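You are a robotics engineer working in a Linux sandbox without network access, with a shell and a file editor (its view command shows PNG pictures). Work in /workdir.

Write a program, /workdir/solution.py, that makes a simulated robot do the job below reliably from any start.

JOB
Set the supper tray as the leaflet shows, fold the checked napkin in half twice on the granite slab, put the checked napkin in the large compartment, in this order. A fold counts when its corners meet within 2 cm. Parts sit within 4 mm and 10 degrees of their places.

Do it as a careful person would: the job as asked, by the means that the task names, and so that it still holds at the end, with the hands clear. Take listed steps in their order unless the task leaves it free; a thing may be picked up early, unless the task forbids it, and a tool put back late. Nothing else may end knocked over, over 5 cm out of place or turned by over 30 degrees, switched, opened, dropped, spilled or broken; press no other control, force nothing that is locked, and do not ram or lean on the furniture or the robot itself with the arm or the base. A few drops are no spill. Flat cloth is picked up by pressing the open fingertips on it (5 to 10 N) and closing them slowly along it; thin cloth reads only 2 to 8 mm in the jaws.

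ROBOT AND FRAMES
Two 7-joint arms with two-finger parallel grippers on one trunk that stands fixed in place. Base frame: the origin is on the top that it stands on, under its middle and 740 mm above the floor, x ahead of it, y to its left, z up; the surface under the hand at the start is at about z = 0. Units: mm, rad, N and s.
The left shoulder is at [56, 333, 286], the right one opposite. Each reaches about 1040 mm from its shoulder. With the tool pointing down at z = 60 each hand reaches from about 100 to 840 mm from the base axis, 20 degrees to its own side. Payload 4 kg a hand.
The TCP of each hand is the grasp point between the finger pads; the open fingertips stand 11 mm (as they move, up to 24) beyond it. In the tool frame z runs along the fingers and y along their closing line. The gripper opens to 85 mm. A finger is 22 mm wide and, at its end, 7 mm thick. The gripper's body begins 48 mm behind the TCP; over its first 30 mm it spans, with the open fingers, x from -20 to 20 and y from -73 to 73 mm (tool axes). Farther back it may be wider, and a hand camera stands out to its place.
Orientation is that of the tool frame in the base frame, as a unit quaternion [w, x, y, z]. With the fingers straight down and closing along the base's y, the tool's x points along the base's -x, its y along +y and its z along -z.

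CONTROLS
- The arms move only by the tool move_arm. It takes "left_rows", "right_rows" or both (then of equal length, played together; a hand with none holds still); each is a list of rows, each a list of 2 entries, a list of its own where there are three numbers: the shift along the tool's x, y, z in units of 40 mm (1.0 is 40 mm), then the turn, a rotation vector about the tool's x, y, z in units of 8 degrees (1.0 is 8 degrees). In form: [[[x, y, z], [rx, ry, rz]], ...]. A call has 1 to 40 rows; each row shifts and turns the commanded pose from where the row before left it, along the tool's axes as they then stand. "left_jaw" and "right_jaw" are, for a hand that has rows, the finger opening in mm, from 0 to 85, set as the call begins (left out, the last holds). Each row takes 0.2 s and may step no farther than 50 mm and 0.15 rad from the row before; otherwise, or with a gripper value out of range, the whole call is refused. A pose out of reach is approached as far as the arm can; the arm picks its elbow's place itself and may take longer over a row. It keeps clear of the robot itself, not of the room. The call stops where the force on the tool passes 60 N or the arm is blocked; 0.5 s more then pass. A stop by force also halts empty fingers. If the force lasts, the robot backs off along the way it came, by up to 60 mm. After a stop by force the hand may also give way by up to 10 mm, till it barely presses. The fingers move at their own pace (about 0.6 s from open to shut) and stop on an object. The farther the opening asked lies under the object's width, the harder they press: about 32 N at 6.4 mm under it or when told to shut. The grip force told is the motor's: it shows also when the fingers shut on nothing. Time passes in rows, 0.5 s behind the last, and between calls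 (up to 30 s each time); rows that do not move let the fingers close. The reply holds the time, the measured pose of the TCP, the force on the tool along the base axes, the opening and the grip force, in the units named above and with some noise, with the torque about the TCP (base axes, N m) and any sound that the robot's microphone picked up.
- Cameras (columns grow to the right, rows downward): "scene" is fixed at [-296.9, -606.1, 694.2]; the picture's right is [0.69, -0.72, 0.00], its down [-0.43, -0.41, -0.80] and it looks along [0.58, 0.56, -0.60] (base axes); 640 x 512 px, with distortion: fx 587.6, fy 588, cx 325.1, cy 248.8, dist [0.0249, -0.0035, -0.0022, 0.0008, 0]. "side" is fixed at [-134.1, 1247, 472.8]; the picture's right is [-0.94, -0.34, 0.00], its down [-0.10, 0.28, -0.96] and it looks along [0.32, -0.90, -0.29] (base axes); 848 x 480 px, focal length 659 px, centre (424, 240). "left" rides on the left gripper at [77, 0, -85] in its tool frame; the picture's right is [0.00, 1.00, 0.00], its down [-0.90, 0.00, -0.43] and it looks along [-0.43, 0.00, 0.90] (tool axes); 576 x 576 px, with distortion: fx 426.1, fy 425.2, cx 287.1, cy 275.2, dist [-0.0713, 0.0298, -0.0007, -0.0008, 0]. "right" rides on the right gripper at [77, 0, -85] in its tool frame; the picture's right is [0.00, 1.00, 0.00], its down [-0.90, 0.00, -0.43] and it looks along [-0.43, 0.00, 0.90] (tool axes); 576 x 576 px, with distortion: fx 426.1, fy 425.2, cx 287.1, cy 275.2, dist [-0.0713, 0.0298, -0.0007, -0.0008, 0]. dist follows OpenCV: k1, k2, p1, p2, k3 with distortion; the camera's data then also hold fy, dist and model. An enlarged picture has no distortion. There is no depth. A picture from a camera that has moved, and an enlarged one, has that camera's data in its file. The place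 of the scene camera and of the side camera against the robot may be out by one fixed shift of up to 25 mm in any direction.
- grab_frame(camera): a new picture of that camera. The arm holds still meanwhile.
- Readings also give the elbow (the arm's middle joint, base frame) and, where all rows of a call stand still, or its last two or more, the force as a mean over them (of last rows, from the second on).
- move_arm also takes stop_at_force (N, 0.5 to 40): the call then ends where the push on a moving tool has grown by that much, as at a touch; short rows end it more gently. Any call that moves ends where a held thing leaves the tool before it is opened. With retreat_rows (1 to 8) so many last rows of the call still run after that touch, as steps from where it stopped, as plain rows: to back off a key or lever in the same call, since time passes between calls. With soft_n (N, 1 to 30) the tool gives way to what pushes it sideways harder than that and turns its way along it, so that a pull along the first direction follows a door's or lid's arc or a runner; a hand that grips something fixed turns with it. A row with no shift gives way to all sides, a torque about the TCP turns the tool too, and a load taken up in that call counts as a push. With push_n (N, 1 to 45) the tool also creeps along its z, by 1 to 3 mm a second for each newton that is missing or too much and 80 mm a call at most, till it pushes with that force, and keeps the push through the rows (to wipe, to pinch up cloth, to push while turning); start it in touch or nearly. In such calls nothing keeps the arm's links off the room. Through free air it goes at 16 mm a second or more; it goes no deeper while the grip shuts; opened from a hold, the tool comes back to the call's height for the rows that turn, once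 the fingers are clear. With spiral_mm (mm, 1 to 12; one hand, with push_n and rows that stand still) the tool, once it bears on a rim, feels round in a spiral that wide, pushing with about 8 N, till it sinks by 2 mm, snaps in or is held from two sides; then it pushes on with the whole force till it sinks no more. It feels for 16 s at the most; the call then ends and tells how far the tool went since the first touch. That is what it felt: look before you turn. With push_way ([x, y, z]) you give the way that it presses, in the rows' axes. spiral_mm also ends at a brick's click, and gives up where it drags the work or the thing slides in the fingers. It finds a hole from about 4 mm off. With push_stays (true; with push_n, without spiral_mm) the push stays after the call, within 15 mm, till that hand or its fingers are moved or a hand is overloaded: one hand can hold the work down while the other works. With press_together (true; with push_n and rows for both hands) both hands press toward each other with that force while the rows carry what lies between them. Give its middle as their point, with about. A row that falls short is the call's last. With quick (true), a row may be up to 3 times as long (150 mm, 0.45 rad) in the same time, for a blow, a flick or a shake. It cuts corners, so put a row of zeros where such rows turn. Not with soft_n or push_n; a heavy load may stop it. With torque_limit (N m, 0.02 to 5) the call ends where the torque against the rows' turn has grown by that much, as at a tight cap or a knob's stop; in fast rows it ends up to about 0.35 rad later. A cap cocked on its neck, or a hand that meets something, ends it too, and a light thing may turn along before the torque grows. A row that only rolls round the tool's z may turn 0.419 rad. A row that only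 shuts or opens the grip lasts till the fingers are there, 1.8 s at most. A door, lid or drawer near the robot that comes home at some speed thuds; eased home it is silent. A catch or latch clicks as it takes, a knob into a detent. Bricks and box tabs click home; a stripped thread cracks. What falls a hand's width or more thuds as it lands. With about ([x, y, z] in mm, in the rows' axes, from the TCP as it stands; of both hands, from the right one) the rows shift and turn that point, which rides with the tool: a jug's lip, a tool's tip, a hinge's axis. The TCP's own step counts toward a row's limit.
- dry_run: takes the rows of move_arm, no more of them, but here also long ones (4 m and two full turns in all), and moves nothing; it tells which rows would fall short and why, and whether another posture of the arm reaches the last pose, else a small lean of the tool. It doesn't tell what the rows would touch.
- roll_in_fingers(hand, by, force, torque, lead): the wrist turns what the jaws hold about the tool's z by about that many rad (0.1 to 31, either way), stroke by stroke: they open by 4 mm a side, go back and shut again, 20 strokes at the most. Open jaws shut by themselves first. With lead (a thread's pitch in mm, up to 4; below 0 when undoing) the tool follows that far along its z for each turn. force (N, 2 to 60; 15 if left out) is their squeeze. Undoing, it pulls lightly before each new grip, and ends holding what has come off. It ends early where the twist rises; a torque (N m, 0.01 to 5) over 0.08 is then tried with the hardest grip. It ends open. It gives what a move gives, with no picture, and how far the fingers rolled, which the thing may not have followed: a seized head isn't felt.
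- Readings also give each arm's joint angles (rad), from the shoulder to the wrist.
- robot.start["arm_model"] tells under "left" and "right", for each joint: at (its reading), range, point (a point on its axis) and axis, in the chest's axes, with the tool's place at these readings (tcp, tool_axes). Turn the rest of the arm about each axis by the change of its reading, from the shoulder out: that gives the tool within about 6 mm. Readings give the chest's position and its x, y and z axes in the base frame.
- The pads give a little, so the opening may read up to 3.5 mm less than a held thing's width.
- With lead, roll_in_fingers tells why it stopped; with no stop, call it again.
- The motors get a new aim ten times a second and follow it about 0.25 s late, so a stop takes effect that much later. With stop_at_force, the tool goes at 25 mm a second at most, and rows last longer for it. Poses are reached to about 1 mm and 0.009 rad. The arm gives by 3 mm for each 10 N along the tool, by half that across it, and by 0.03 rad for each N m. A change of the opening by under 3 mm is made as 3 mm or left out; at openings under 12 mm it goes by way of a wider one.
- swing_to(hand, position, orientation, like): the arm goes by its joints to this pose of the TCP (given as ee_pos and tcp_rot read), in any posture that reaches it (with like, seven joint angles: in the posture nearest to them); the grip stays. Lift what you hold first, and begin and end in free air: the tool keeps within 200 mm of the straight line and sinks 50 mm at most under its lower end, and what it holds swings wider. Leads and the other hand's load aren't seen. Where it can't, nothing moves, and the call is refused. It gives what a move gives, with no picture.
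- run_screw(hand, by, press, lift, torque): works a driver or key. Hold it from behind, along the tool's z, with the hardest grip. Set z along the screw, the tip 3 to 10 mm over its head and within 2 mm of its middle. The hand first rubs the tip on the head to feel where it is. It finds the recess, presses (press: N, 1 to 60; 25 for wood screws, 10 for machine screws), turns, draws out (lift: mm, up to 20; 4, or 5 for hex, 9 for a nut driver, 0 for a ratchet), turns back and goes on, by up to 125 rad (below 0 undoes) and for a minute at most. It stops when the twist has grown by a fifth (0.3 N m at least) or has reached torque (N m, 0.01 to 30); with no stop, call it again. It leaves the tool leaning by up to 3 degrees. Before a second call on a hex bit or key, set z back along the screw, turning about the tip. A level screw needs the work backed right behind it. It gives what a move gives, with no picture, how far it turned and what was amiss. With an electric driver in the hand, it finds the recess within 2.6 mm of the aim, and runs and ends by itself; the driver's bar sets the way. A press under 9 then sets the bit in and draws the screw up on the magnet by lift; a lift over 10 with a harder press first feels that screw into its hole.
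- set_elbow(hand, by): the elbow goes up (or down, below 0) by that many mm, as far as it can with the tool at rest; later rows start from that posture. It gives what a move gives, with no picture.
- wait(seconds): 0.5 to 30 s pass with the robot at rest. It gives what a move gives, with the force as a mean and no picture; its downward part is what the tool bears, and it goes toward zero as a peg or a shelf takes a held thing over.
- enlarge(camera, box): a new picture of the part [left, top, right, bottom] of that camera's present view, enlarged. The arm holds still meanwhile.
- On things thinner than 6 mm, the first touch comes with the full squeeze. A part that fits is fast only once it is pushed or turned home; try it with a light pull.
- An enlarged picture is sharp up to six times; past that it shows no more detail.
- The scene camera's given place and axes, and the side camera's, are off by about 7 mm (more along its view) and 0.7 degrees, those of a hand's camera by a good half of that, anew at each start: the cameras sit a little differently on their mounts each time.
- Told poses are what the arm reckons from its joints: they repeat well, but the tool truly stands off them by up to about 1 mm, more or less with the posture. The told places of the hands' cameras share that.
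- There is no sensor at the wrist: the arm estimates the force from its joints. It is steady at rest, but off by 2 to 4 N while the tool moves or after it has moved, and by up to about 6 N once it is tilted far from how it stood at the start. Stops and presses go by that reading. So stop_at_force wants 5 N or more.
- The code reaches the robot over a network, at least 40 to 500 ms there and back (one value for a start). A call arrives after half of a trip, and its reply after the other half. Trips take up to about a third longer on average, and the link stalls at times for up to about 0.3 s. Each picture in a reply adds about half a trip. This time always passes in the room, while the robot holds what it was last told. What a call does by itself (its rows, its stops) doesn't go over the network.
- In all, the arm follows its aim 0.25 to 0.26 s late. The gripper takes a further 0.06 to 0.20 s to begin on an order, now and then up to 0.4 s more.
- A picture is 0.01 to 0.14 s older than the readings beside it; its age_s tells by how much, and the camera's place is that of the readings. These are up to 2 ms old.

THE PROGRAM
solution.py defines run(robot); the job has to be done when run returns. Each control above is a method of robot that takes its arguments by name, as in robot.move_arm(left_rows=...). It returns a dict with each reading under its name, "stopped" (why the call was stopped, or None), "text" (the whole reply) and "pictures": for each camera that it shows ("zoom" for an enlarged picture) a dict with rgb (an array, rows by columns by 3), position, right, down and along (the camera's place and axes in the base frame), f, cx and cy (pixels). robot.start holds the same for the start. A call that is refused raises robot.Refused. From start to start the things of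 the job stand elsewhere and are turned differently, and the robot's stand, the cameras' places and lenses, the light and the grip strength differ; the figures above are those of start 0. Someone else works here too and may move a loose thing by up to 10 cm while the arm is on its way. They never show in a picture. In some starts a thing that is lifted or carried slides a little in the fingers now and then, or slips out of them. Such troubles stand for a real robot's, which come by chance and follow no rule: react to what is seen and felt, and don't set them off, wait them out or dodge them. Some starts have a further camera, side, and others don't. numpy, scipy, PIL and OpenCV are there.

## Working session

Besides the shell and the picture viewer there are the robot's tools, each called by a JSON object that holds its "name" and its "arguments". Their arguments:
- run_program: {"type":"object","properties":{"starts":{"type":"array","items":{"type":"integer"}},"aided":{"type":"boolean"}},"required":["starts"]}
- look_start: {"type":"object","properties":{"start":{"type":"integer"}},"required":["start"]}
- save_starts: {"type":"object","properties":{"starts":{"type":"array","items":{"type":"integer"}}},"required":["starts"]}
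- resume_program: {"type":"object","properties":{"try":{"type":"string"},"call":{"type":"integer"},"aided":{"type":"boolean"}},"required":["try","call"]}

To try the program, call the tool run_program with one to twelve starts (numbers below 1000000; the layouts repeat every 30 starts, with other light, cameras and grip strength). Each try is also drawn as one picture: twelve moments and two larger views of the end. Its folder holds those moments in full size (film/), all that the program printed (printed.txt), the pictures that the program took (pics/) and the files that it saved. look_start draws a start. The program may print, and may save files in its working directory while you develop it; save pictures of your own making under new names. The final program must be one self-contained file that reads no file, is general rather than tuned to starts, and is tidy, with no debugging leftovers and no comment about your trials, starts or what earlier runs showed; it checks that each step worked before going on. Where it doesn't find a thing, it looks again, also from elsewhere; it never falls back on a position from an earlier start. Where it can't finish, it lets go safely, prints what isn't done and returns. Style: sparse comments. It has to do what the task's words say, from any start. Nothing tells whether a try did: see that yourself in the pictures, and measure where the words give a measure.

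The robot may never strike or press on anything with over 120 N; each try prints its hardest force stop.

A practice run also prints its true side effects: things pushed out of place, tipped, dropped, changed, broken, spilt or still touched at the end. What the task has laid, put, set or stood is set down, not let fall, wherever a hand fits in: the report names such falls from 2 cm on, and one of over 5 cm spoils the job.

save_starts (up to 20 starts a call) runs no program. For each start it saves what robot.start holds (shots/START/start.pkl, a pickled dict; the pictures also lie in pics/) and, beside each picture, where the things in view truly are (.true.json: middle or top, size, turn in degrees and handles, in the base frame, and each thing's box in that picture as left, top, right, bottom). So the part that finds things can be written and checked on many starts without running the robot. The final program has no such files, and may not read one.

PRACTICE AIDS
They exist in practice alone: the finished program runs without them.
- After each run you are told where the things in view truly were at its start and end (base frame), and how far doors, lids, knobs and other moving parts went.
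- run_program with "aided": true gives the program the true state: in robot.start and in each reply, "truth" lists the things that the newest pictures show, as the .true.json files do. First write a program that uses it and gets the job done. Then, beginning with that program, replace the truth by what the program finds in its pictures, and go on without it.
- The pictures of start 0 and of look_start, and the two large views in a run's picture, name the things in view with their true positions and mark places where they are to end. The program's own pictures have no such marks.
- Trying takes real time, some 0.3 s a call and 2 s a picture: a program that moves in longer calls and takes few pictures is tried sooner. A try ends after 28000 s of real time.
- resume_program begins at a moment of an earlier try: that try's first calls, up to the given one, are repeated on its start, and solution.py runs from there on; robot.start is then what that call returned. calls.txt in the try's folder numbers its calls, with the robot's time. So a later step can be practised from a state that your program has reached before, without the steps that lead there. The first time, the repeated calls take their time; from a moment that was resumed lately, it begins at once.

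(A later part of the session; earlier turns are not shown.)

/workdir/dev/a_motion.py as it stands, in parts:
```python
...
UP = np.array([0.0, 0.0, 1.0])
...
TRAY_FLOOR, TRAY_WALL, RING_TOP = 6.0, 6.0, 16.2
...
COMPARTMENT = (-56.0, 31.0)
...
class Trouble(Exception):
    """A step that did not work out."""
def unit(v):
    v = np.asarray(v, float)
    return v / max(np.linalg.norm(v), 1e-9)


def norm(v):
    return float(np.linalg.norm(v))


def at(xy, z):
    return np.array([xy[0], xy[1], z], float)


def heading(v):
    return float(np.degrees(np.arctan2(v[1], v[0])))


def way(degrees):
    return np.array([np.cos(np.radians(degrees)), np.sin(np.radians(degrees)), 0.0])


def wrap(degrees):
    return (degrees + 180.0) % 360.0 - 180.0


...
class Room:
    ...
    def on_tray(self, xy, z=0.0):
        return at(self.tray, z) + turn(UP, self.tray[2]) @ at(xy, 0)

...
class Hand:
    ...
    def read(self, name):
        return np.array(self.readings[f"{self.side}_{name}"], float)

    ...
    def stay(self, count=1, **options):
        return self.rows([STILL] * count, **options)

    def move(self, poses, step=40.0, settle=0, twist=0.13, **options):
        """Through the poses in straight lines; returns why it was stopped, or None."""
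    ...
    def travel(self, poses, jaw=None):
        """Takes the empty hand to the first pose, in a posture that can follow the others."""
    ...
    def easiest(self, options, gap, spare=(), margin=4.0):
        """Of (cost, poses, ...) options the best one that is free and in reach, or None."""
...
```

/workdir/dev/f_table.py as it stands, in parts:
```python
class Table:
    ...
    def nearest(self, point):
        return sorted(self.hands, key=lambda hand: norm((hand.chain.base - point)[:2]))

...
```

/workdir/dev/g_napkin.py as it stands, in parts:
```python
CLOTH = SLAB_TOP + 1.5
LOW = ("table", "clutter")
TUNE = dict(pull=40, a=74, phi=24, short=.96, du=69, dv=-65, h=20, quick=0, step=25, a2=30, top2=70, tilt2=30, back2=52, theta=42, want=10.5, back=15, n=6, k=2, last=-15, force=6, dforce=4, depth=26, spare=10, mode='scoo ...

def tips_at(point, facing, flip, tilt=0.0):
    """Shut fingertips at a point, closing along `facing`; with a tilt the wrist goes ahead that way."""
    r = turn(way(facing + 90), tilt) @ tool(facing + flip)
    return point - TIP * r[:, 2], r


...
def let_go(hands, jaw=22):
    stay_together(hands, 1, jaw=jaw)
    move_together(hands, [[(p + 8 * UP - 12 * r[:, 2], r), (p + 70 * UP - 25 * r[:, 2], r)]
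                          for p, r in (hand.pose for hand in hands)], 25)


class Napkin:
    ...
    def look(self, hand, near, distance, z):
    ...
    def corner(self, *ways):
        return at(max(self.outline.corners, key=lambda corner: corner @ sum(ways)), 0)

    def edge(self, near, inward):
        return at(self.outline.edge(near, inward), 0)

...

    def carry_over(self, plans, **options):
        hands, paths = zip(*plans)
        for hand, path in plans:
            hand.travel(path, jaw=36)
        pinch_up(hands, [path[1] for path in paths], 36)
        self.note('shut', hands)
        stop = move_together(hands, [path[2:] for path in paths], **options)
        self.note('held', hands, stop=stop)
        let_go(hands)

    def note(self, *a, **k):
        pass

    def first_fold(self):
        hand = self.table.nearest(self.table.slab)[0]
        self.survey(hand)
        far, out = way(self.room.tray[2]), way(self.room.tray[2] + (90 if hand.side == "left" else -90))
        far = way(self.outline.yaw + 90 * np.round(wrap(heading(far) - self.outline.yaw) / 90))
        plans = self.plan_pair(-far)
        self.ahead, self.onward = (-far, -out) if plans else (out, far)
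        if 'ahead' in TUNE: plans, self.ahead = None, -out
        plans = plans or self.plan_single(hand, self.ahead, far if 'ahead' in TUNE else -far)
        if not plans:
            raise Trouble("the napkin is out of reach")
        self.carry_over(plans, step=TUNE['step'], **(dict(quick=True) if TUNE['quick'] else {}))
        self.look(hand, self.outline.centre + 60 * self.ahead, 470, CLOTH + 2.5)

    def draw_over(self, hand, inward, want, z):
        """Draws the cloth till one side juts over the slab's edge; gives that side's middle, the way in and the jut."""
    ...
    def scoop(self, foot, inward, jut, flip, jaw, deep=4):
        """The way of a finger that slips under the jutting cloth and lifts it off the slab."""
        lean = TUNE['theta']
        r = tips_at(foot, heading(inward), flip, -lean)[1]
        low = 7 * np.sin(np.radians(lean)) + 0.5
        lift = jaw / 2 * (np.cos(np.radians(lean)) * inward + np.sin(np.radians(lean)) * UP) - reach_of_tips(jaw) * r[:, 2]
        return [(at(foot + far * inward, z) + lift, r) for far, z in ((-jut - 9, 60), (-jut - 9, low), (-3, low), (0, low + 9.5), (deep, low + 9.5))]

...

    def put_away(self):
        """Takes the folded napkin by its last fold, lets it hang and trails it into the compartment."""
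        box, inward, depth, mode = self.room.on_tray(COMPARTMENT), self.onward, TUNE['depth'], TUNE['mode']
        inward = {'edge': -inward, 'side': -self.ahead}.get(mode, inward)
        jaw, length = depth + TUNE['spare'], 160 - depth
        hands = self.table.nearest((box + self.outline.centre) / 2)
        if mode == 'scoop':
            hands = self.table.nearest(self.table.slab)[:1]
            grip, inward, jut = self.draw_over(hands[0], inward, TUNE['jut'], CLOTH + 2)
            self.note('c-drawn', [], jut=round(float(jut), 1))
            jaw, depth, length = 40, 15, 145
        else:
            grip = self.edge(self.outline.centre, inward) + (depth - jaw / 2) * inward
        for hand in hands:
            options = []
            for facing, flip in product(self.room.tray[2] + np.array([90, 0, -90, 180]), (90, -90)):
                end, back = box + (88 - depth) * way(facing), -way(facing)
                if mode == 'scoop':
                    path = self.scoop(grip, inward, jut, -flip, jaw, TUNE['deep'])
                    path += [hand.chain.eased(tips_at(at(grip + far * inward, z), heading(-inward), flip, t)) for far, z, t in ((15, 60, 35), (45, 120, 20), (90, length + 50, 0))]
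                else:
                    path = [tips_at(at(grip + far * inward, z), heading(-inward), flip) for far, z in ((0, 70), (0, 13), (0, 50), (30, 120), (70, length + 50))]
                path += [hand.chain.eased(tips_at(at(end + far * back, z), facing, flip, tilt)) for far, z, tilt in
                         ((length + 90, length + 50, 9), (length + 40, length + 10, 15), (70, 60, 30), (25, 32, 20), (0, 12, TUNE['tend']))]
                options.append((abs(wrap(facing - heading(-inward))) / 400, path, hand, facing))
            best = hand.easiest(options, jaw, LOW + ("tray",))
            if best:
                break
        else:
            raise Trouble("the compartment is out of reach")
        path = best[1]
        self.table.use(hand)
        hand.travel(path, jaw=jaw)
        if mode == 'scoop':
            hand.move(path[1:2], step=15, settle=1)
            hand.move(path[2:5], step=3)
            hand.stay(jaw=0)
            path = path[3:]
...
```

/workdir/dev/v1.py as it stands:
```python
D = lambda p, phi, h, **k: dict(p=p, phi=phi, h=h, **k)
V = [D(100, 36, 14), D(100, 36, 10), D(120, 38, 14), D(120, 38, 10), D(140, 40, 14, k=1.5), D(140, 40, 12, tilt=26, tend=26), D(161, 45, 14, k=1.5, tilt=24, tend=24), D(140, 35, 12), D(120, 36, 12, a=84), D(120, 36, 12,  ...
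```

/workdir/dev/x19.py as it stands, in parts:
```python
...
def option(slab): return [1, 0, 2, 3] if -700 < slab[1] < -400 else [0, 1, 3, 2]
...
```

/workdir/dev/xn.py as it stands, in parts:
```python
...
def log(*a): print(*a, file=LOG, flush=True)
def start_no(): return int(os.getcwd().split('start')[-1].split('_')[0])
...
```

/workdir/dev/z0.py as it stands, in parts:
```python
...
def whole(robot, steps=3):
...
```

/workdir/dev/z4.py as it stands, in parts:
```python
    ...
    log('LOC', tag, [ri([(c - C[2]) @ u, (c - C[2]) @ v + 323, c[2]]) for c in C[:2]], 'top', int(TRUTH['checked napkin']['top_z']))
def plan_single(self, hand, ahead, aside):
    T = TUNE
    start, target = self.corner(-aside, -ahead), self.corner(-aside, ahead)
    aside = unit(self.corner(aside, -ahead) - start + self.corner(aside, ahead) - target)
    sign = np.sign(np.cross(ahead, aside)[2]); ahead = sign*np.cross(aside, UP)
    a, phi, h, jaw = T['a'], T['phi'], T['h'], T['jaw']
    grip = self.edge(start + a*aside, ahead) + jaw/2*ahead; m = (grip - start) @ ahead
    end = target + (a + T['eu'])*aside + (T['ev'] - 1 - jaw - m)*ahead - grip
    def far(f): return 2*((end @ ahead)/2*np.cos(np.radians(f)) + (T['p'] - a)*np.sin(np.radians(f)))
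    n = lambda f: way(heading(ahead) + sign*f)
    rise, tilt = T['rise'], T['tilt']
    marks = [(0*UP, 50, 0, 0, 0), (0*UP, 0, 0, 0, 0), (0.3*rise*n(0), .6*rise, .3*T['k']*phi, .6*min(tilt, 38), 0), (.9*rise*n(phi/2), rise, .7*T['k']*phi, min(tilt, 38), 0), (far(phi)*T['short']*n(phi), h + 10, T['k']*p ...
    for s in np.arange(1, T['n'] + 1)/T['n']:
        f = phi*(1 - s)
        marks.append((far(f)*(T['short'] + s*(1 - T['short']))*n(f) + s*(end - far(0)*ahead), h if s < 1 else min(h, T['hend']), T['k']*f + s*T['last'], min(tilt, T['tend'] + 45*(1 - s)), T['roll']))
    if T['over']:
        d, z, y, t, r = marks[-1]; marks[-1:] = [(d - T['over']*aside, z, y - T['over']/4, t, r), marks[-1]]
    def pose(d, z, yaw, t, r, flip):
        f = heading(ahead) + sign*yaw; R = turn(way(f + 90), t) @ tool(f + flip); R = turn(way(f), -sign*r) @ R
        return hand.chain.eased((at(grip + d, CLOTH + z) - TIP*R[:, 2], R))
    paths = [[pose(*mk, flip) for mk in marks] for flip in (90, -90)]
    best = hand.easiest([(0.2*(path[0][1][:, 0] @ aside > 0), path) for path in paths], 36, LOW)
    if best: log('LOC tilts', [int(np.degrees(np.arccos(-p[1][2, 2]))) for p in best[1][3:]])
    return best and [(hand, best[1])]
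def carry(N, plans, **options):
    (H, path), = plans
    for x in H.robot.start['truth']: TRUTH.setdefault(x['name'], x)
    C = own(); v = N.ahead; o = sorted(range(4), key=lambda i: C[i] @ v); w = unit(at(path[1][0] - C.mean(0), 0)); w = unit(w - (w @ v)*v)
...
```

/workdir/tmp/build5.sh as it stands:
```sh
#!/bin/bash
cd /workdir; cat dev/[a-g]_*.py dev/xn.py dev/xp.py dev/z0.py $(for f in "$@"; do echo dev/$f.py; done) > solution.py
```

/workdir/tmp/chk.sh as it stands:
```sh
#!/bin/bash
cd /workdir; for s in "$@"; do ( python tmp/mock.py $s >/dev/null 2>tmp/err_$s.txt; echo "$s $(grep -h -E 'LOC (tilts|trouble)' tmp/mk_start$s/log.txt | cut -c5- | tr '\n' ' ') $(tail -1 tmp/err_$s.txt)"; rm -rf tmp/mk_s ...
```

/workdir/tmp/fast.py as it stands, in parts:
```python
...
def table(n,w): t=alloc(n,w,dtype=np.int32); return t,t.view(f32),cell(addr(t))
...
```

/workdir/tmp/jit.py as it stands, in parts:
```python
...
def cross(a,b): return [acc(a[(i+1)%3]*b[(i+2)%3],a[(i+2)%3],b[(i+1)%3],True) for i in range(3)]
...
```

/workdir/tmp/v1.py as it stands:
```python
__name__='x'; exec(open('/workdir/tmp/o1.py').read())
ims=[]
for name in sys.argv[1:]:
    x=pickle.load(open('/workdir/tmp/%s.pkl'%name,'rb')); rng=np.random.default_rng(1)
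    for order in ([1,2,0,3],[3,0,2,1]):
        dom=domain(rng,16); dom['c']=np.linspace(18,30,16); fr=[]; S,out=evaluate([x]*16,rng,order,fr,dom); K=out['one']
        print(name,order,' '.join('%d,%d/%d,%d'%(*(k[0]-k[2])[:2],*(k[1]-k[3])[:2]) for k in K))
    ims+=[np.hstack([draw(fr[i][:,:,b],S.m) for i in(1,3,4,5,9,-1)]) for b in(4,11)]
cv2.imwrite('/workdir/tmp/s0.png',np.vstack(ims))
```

```bash
cd /workdir; cp dev/g_napkin.py tmp/g_napkin_old.py; python - <<'E'
s=open('dev/g_napkin.py').read()
a=s.index("    def plan_single"); b=s.index("    def carry_over")
s=s[:a]+'''    def plan_single(self, hand, ahead, aside):
        """One hand peels the cloth off slantwise, so that the other corner turns over too, and swings it square."""
        start, target = self.corner(-aside, -ahead), self.corner(-aside, ahead)
        aside = unit(self.corner(aside, -ahead) - start + self.corner(aside, ahead) - target)
        sign = np.sign(np.cross(ahead, aside)[2])
        ahead = sign * np.cross(aside, UP)
        inset, slant = TUNE['a'], TUNE['phi']
        grip = self.edge(start + inset * aside, ahead) + 18 * ahead
        length = (target - start - (grip - start)) @ ahead - (grip - start) @ ahead - TUNE['ev']
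        pivot = length / 2 * ahead + (TUNE['p'] - inset) * aside
        drift = ((target - start) @ aside + TUNE['eu']) * aside
        facing = heading(ahead)
        marks = [(0 * UP, 50, 0, 0), (0 * UP, 0, 0, 0), (13 * ahead, 27, 0.6 * slant, 23),
                 (40 * way(facing + sign * slant / 2), 45, 1.4 * slant, 38)]
        for share in np.linspace(0, 1, 7):
            normal = way(facing + sign * slant * (1 - share))
            marks.append((2 * (0.96 + 0.04 * share) * (pivot @ normal) * normal + share * drift, TUNE['h'] + 10 * (share == 0),
                          2 * slant * (1 - share) + TUNE['last'] * share, min(38, 75 - 45 * share)))
        options = []
        for flip in (90, -90):
            wanted = [tips_at(at(grip + shift, CLOTH + z), facing + sign * yaw, flip, tilt) for shift, z, yaw, tilt in marks]
            path = [hand.chain.eased(pose) for pose in wanted]
            eased = sum(norm(a[1][:, 2] - b[1][:, 2]) for a, b in zip(wanted, path))
            options.append((eased + 0.2 * (path[0][1][:, 0] @ aside > 0), path))
        return hand.easiest(options, 36, LOW)

'''+s[b:]
a=s.index("        self.ahead, self.onward = (-far, -out) if plans"); b=s.index("        self.carry_over(plans")
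s=s[:a]+'''        self.ahead, self.onward = -far, -out
        if not plans:
            options = [(*best, sign) for sign in (1, -1) if (best := self.plan_single(hand, sign * out, -sign * far))]
            if not options:
                raise Trouble("the napkin is out of reach")
            _, path, sign = min(options, key=lambda option: option[0])
            plans, self.ahead, self.onward = [(hand, path)], sign * out, far
'''+s[b:]
s=s.replace("self.carry_over(plans, step=TUNE['step'], **(dict(quick=True) if TUNE['quick'] else {}))","self.carry_over(plans, step=25)")
a=s.index("    def put_away")
s=s[:a]+'''    def put_away(self):
        """Takes the folded napkin by its last fold, lets it hang and trails it into the compartment."""
        box, hand = self.room.on_tray(COMPARTMENT), self.table.nearest(self.table.slab)[0]
        grip, inward, jut = self.draw_over(hand, self.onward, TUNE['jut'], CLOTH + 2)
        self.note('c-drawn', [], jut=round(float(jut), 1))
        options = []
        for facing, flip in product(self.room.tray[2] + np.array([90, 0, -90, 180]), (90, -90)):
            end, back = box + TUNE['land'] * way(facing), -way(facing)
            path = self.scoop(grip, inward, jut, -flip, 40, TUNE['deep'])
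            path += [hand.chain.eased(tips_at(at(grip + far * inward, z), heading(-inward), flip, tilt))
                     for far, z, tilt in ((15, 60, 35), (45, 120, 20), (90, 195, 0))]
            path += [hand.chain.eased(tips_at(at(end + far * back, z), facing, flip, tilt))
                     for far, z, tilt in ((235, 195, 9), (185, 155, 15), (70, 60, 30), (25, 32, 20), (0, 12, TUNE['tend']))]
            options.append((abs(wrap(facing - heading(-inward))) / 400, path, facing))
        best = hand.easiest(options, 40, LOW + ("tray",))
        if best is None:
            raise Trouble("the compartment is out of reach")
        path = best[1]
        hand.travel(path, jaw=40)
        hand.move(path[1:2], step=15, settle=1)
        hand.move(path[2:5], step=3)
        hand.stay(jaw=0)
        self.note('c-shut', [hand], facing=round(best[2]))
        hand.move(path[5:8], step=25)
        self.note('c-up', [hand])
        stop = hand.move(path[8:], step=25)
        self.note('c-held', [hand], stop=stop)
        let_go([hand])
        self.look(hand, box, 330, TRAY_FLOOR + 7)
'''
a=s.index("TUNE = dict"); b=s.index("\n",a)
s=s[:a]+"TUNE = dict(pull=40, a=68, phi=36, p=122, eu=-12, ev=35, h=15, last=-6, a2=30, top2=70, tilt2=30, back2=37, theta=42, want=10.5, back=15, force=6, dforce=4, jut=26, deep=10, tend=25, land=60, h2=55)"+s[b:]
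open('dev/g_napkin.py','w').write(s)
E
grep -n "end = target" dev/z4.py; grep -h "LOC c-" runs/039_*/log.txt | grep -A4 drawn | cut -c1-150; grep -l "c-drawn" runs/039_*/log.txt
```

```text
12:    end = target + (a + T['eu'])*aside + (T['ev'] - 1 - jaw - m)*ahead - grip
LOC c-drawn  K1 [-8, -6] K2 [-4, -3] K4 [-5, -9] sp 10 top 32 {'jut': 17.0}
LOC c-shut [10.9] K1 [-8, -7] K2 [-4, -4] K4 [-4, -9] sp 11 top 42 {'facing': -91}
LOC c-up [10.4] K1 [-15, 61] K2 [-25, 64] K4 [-2, 50] sp 69 top 216 
LOC c-held [7.7] K1 [-90, -93] K2 [-178, -14] K4 [-30, -1] sp 179 top 65 
LOC c-end  K1 [-100, -85] K2 [-189, -14] K4 [-32, 5] sp 190 top 65 {'off': [6, 6], 'size': [155, 155]}
--
LOC c-drawn  K1 [-12, -4] K2 [-1, -9] K4 [0, -10] sp 13 top 24 {'jut': 23.5}
LOC c-shut [3.9] K1 [-12, -3] K2 [0, -9] K4 [1, -10] sp 15 top 49 {'facing': -91}
LOC c-up [3.9] K1 [-16, 10] K2 [-7, 8] K4 [-3, 20] sp 20 top 226 
LOC c-held [5.3] K1 [-9, -8] K2 [4, -14] K4 [4, -16] sp 16 top 43 
LOC c-end  K1 [-10, -9] K2 [4, -15] K4 [4, -16] sp 16 top 36 {'off': [-4, -37], 'size': [160, 149]}
runs/039_start8640/log.txt
runs/039_start8760/log.txt
```

```bash
cd /workdir; sed -i 's/land=60/land=40/' dev/g_napkin.py; cat > dev/z5.py <<'E'
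def run(robot):
    v = V[(start_no()//30) % len(V)]; TUNE.update(v); log('LOC variant', start_no() % 30, v); whole(robot, TUNE.get('steps', 3))
E
echo "V = [{}, dict(a=62)]" > dev/v1.py; bash tmp/build5.sh z5 v1; sed -i "s/'LOC (tilts|trouble)'/'LOC (tilts|trouble|c-shut)'/" tmp/chk.sh; bash tmp/chk.sh 10801 10803 10823 10800 10802 10807 10813
```

```text
10803  KeyError: 'press'
10801  KeyError: 'press'
10823  KeyError: 'press'
10800  KeyError: 'press'
10802  KeyError: 'press'
10807  KeyError: 'press'
10813  KeyError: 'press'
```

```bash
cd /workdir; sed -i 's/land=40/land=40, press=48/' dev/g_napkin.py; bash tmp/build5.sh z5 v1; bash tmp/chk.sh 10801 10803 10823 10800 10802 10807 10813
```

```text
10803 trouble the napkin's end is out of reach  
10801 trouble the napkin's end is out of reach  
10823 trouble the napkin's end is out of reach  
10800 trouble the napkin's end is out of reach  
10802 trouble the napkin's end is out of reach  
10807 trouble the napkin's end is out of reach  
10813 trouble the napkin's end is out of reach  
```

```bash
cd /workdir; cat tmp/mock.py | cut -c1-220; DBG=1 python tmp/mock.py 10803 >/dev/null 2>&1; grep LOC tmp/mk_start10803/log.txt | tail -4 | cut -c1-300
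```

```text
import pickle,sys,os,importlib.util,numpy as np,json,cv2,time
from scipy.spatial.transform import Rotation
spec=importlib.util.spec_from_file_location('solution','/workdir/solution.py')
os.makedirs('/workdir/tmp/mk_start%s'%sys.argv[1],exist_ok=True); os.chdir('/workdir/tmp/mk_start%s'%sys.argv[1]); open('log.txt','w').close()
S=importlib.util.module_from_spec(spec); spec.loader.exec_module(S)
class Robot:
    class Refused(Exception): pass
    def __init__(s,n):
        s.start=pickle.load(open('/workdir/shots/%d/start.pkl'%(n%30),'rb')); s.r=dict(s.start); s.ch={h:S.Chain(s.start,h) for h in('left','right')}; s.n=0
        s.t0=list({t['name']:t for c in ('right','left','scene','side') for t in json.load(open('/workdir/shots/%d/pics/000_%s.true.json'%(n%30,c)))['things']}.values()); s.held=None
        s.c=np.array([t for t in s.t0 if t['name']=='checked napkin'][0]['own_corners']); s.start['truth']=s.truth(); s.rows=0
    def truth(s):
        out=[dict(t) for t in s.t0]
        for t in out:
            if t['name']=='checked napkin': t['own_corners']=s.c.tolist()
        return out
    def out(s,text=""):
        s.c[:,2]=30 if os.environ.get("UP") else s.c[:,2]
        s.r.update(text=text,stopped=None,truth=s.truth()); return dict(s.r)
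    def put(s,h,p,R,q):
        x,y,z,w=Rotation.from_matrix(R).as_quat(); s.r[h+'_ee_pos']=p.round(1).tolist(); s.r[h+'_tcp_rot']=[w,x,y,z]; s.r[h+'_joint angles']=q.tolist()
    def move_arm(s,**k):
        for h in('left','right'):
            if h+'_rows' not in k: continue
            p=np.array(s.r[h+'_ee_pos'])
            w,x,y,z=s.r[h+'_tcp_rot']; R=Rotation.from_quat([x,y,z,w]).as_matrix()
            W={'soup cup':5,'soup cup cover':22,'relish dish':51,'salt pot':31,'pepper pot':31,'beech soup spoon':12}
            near=min((t for t in s.t0 if t['name'] in W),key=lambda t:abs(np.linalg.norm((t['centre']-p-15*R[:,2])[:2])-39*(t['name']=='soup cup')))
            if s.held and k.get(h+'_jaw',0)>5:
                t=s.held[0]; z0=66 if 'cover' in t['name'] else 6; t['centre'][2]=z0+t['size'][2]/2; t['foot_top_z']=[z0,z0+t['size'][2]]; s.held=None; s.r[h+'_finger_gap']=k[h+'_jaw']
            elif k.get(h+'_jaw',9)<5 and np.linalg.norm(near['centre']-p)<75:
                s.held=(near,R.T@(near['centre']-p),near['yaw']-S.heading(R[:,1])); s.r[h+'_finger_gap']=W[near['name']]
            elif h+'_jaw' in k:
                if s.r[h+'_finger_gap']>5 and k[h+'_jaw']<5: s.g=p
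                if s.r[h+'_finger_gap']<5 and k[h+'_jaw']>5 and p[2]<80 and (h=='right' or 'right_rows' not in k):
                    d=(p-s.g)[:2]; ax=int(abs(d[1])>abs(d[0])); sg=np.sign(d[ax]); c=s.c.copy()
                    if s.n<2:
                        for i in range(4):
                            if (c[i,ax]-c[:,ax].mean())*sg<0:
                                j=min((j for j in range(4) if (c[j,ax]-c[:,ax].mean())*sg>0),key=lambda j:abs(c[j,1-ax]-c[i,1-ax])); s.c[i]=c[j]
                        s.c[:,ax]-=(58 if 'left_rows' in k and 'right_rows' in k else 20)*sg
                    s.n+=1
                s.r[h+'_finger_gap']=max(k[h+'_jaw'],4.0)
            w,x,y,z=s.r[h+'_tcp_rot']; R=Rotation.from_quat([x,y,z,w]).as_matrix(); q=np.array([s.r[h+'_joint angles']])
            assert 1<=len(k[h+'_rows'])<=40
            for d,r in k[h+'_rows']:
                assert np.linalg.norm(d)*40<=50*(1+2*k.get("quick",0)) and np.linalg.norm(r)*8<=8.6*(1+2*k.get("quick",0)); s.rows+=1
                p=p+R@np.array(d)*40; R=R@Rotation.from_rotvec(np.radians(8*np.array(r))).as_matrix(); q,_,_=s.ch[h].approach(q,(p,R),3)
            if k.get('push_n')==5: s.c[:,:2]+=(p-np.array(s.r[h+'_ee_pos']))[:2]
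            s.put(h,p,R,q[0])
            if s.held: t=s.held[0]; t['centre']=(p+R@s.held[1]).tolist(); t['yaw']=s.held[2]+S.heading(R[:,1])
        return s.out()
    def swing_to(s,hand,position,orientation,like):
        w,x,y,z=orientation; s.put(hand,np.array(position),Rotation.from_quat([x,y,z,w]).as_matrix(),np.array(like)); return s.out()
    def grab_frame(s,camera): return {'pictures':{camera:s.start['pictures'].get(camera)},'truth':s.truth(),'text':''}
    def enlarge(s,camera,box): return {'pictures':{'zoom':s.start['pictures'].get(camera)},'truth':s.truth(),'text':''}
R=Robot(int(sys.argv[1]))
def fake(view,near,half=270):
    c=R.c.copy(); lo,hi=c.min(0),c.max(0); mid=np.array([t for t in R.t0 if t['name']=='granite slab'][0]['top'])
    for ax in (0,1):
        if hi[ax]-lo[ax]<100:
            if lo[ax]>mid[ax]: lo[ax]=hi[ax]-157
            else: hi[ax]=lo[ax]+157
    ce=(lo+hi)/2; sz=(hi-lo)/2
    O=S.Outline(ce,0,[np.array([ce+sz[k%2]*S.way(90*k)+t*S.way(90*k+90) for t in np.arange(-sz[1-k%2]+12,sz[1-k%2]-12,3)]) for k in range(4)]); O.whole=True; return O
os.environ["MOCK"]="1"; S.see_rim=lambda v,near,n,reach:(S.at([t for t in R.t0 if t["name"]=="granite slab"][0]["top"],0)-193*n,n)
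S.see_napkin=fake; S.fit_tray=lambda v,p,m,c,**k:(p,m,1.0)
t=time.time(); S.run(R); print('cpu %.1f rows %d'%(time.time()-t,R.rows),end=' ')
LOC one  1-3 [0, 0] 2-4 [0, 0] top 11 
LOC dbg right clear [227, 227, 227, 227, 227, 227, 246, 177, 15, -35, -41] strain [0.0, 0.0, 0.0, 0.0, 0.0, 0.0, 0.0, 0.0, 0.22, 0.43, 0.44] [ 186. -660.   85.]
LOC dbg right clear [162, 162, 161, 161, 161, 175, 186, 159, 15, -35, -41] strain [0.0, 0.0, 0.0, 0.0, 0.0, 0.0, 0.7, 0.98, 0.98, 0.98, 0.98] [ 186. -660.   85.]
LOC trouble the napkin's end is out of reach
```

```bash
cd /workdir; sed -i "s/if k.get('push_n')==5:/if k.get('push_n') and s.r[h+'_finger_gap']>60:/" tmp/mock.py; bash tmp/chk.sh 10801 10803 10823 10800 10802 10807 10813
```

```text
10803 c-shut [4.0] K1 [0, 0] K2 [0, 0] K4 [0, 0] sp 0 top 11 {'facing': -91}  
10801 c-shut [4.0] K1 [0, 0] K2 [0, 0] K4 [0, 0] sp 0 top 11 {'facing': -91}  
10823 c-shut [4.0] K1 [0, 0] K2 [0, 0] K4 [0, 0] sp 0 top 11 {'facing': -91}  
10800 c-shut [4.0] K1 [0, 0] K2 [0, 0] K4 [0, 0] sp 0 top 11 {'facing': -91}  
10802 c-shut [4.0] K1 [0, 0] K2 [0, 0] K4 [0, 0] sp 0 top 11 {'facing': -91}  
10807 c-shut [4.0] K1 [0, 0] K2 [0, 0] K4 [0, 0] sp 0 top 11 {'facing': -91}  
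10813 c-shut [4.0] K1 [0, 0] K2 [0, 0] K4 [0, 0] sp 0 top 11 {'facing': -91}  
```

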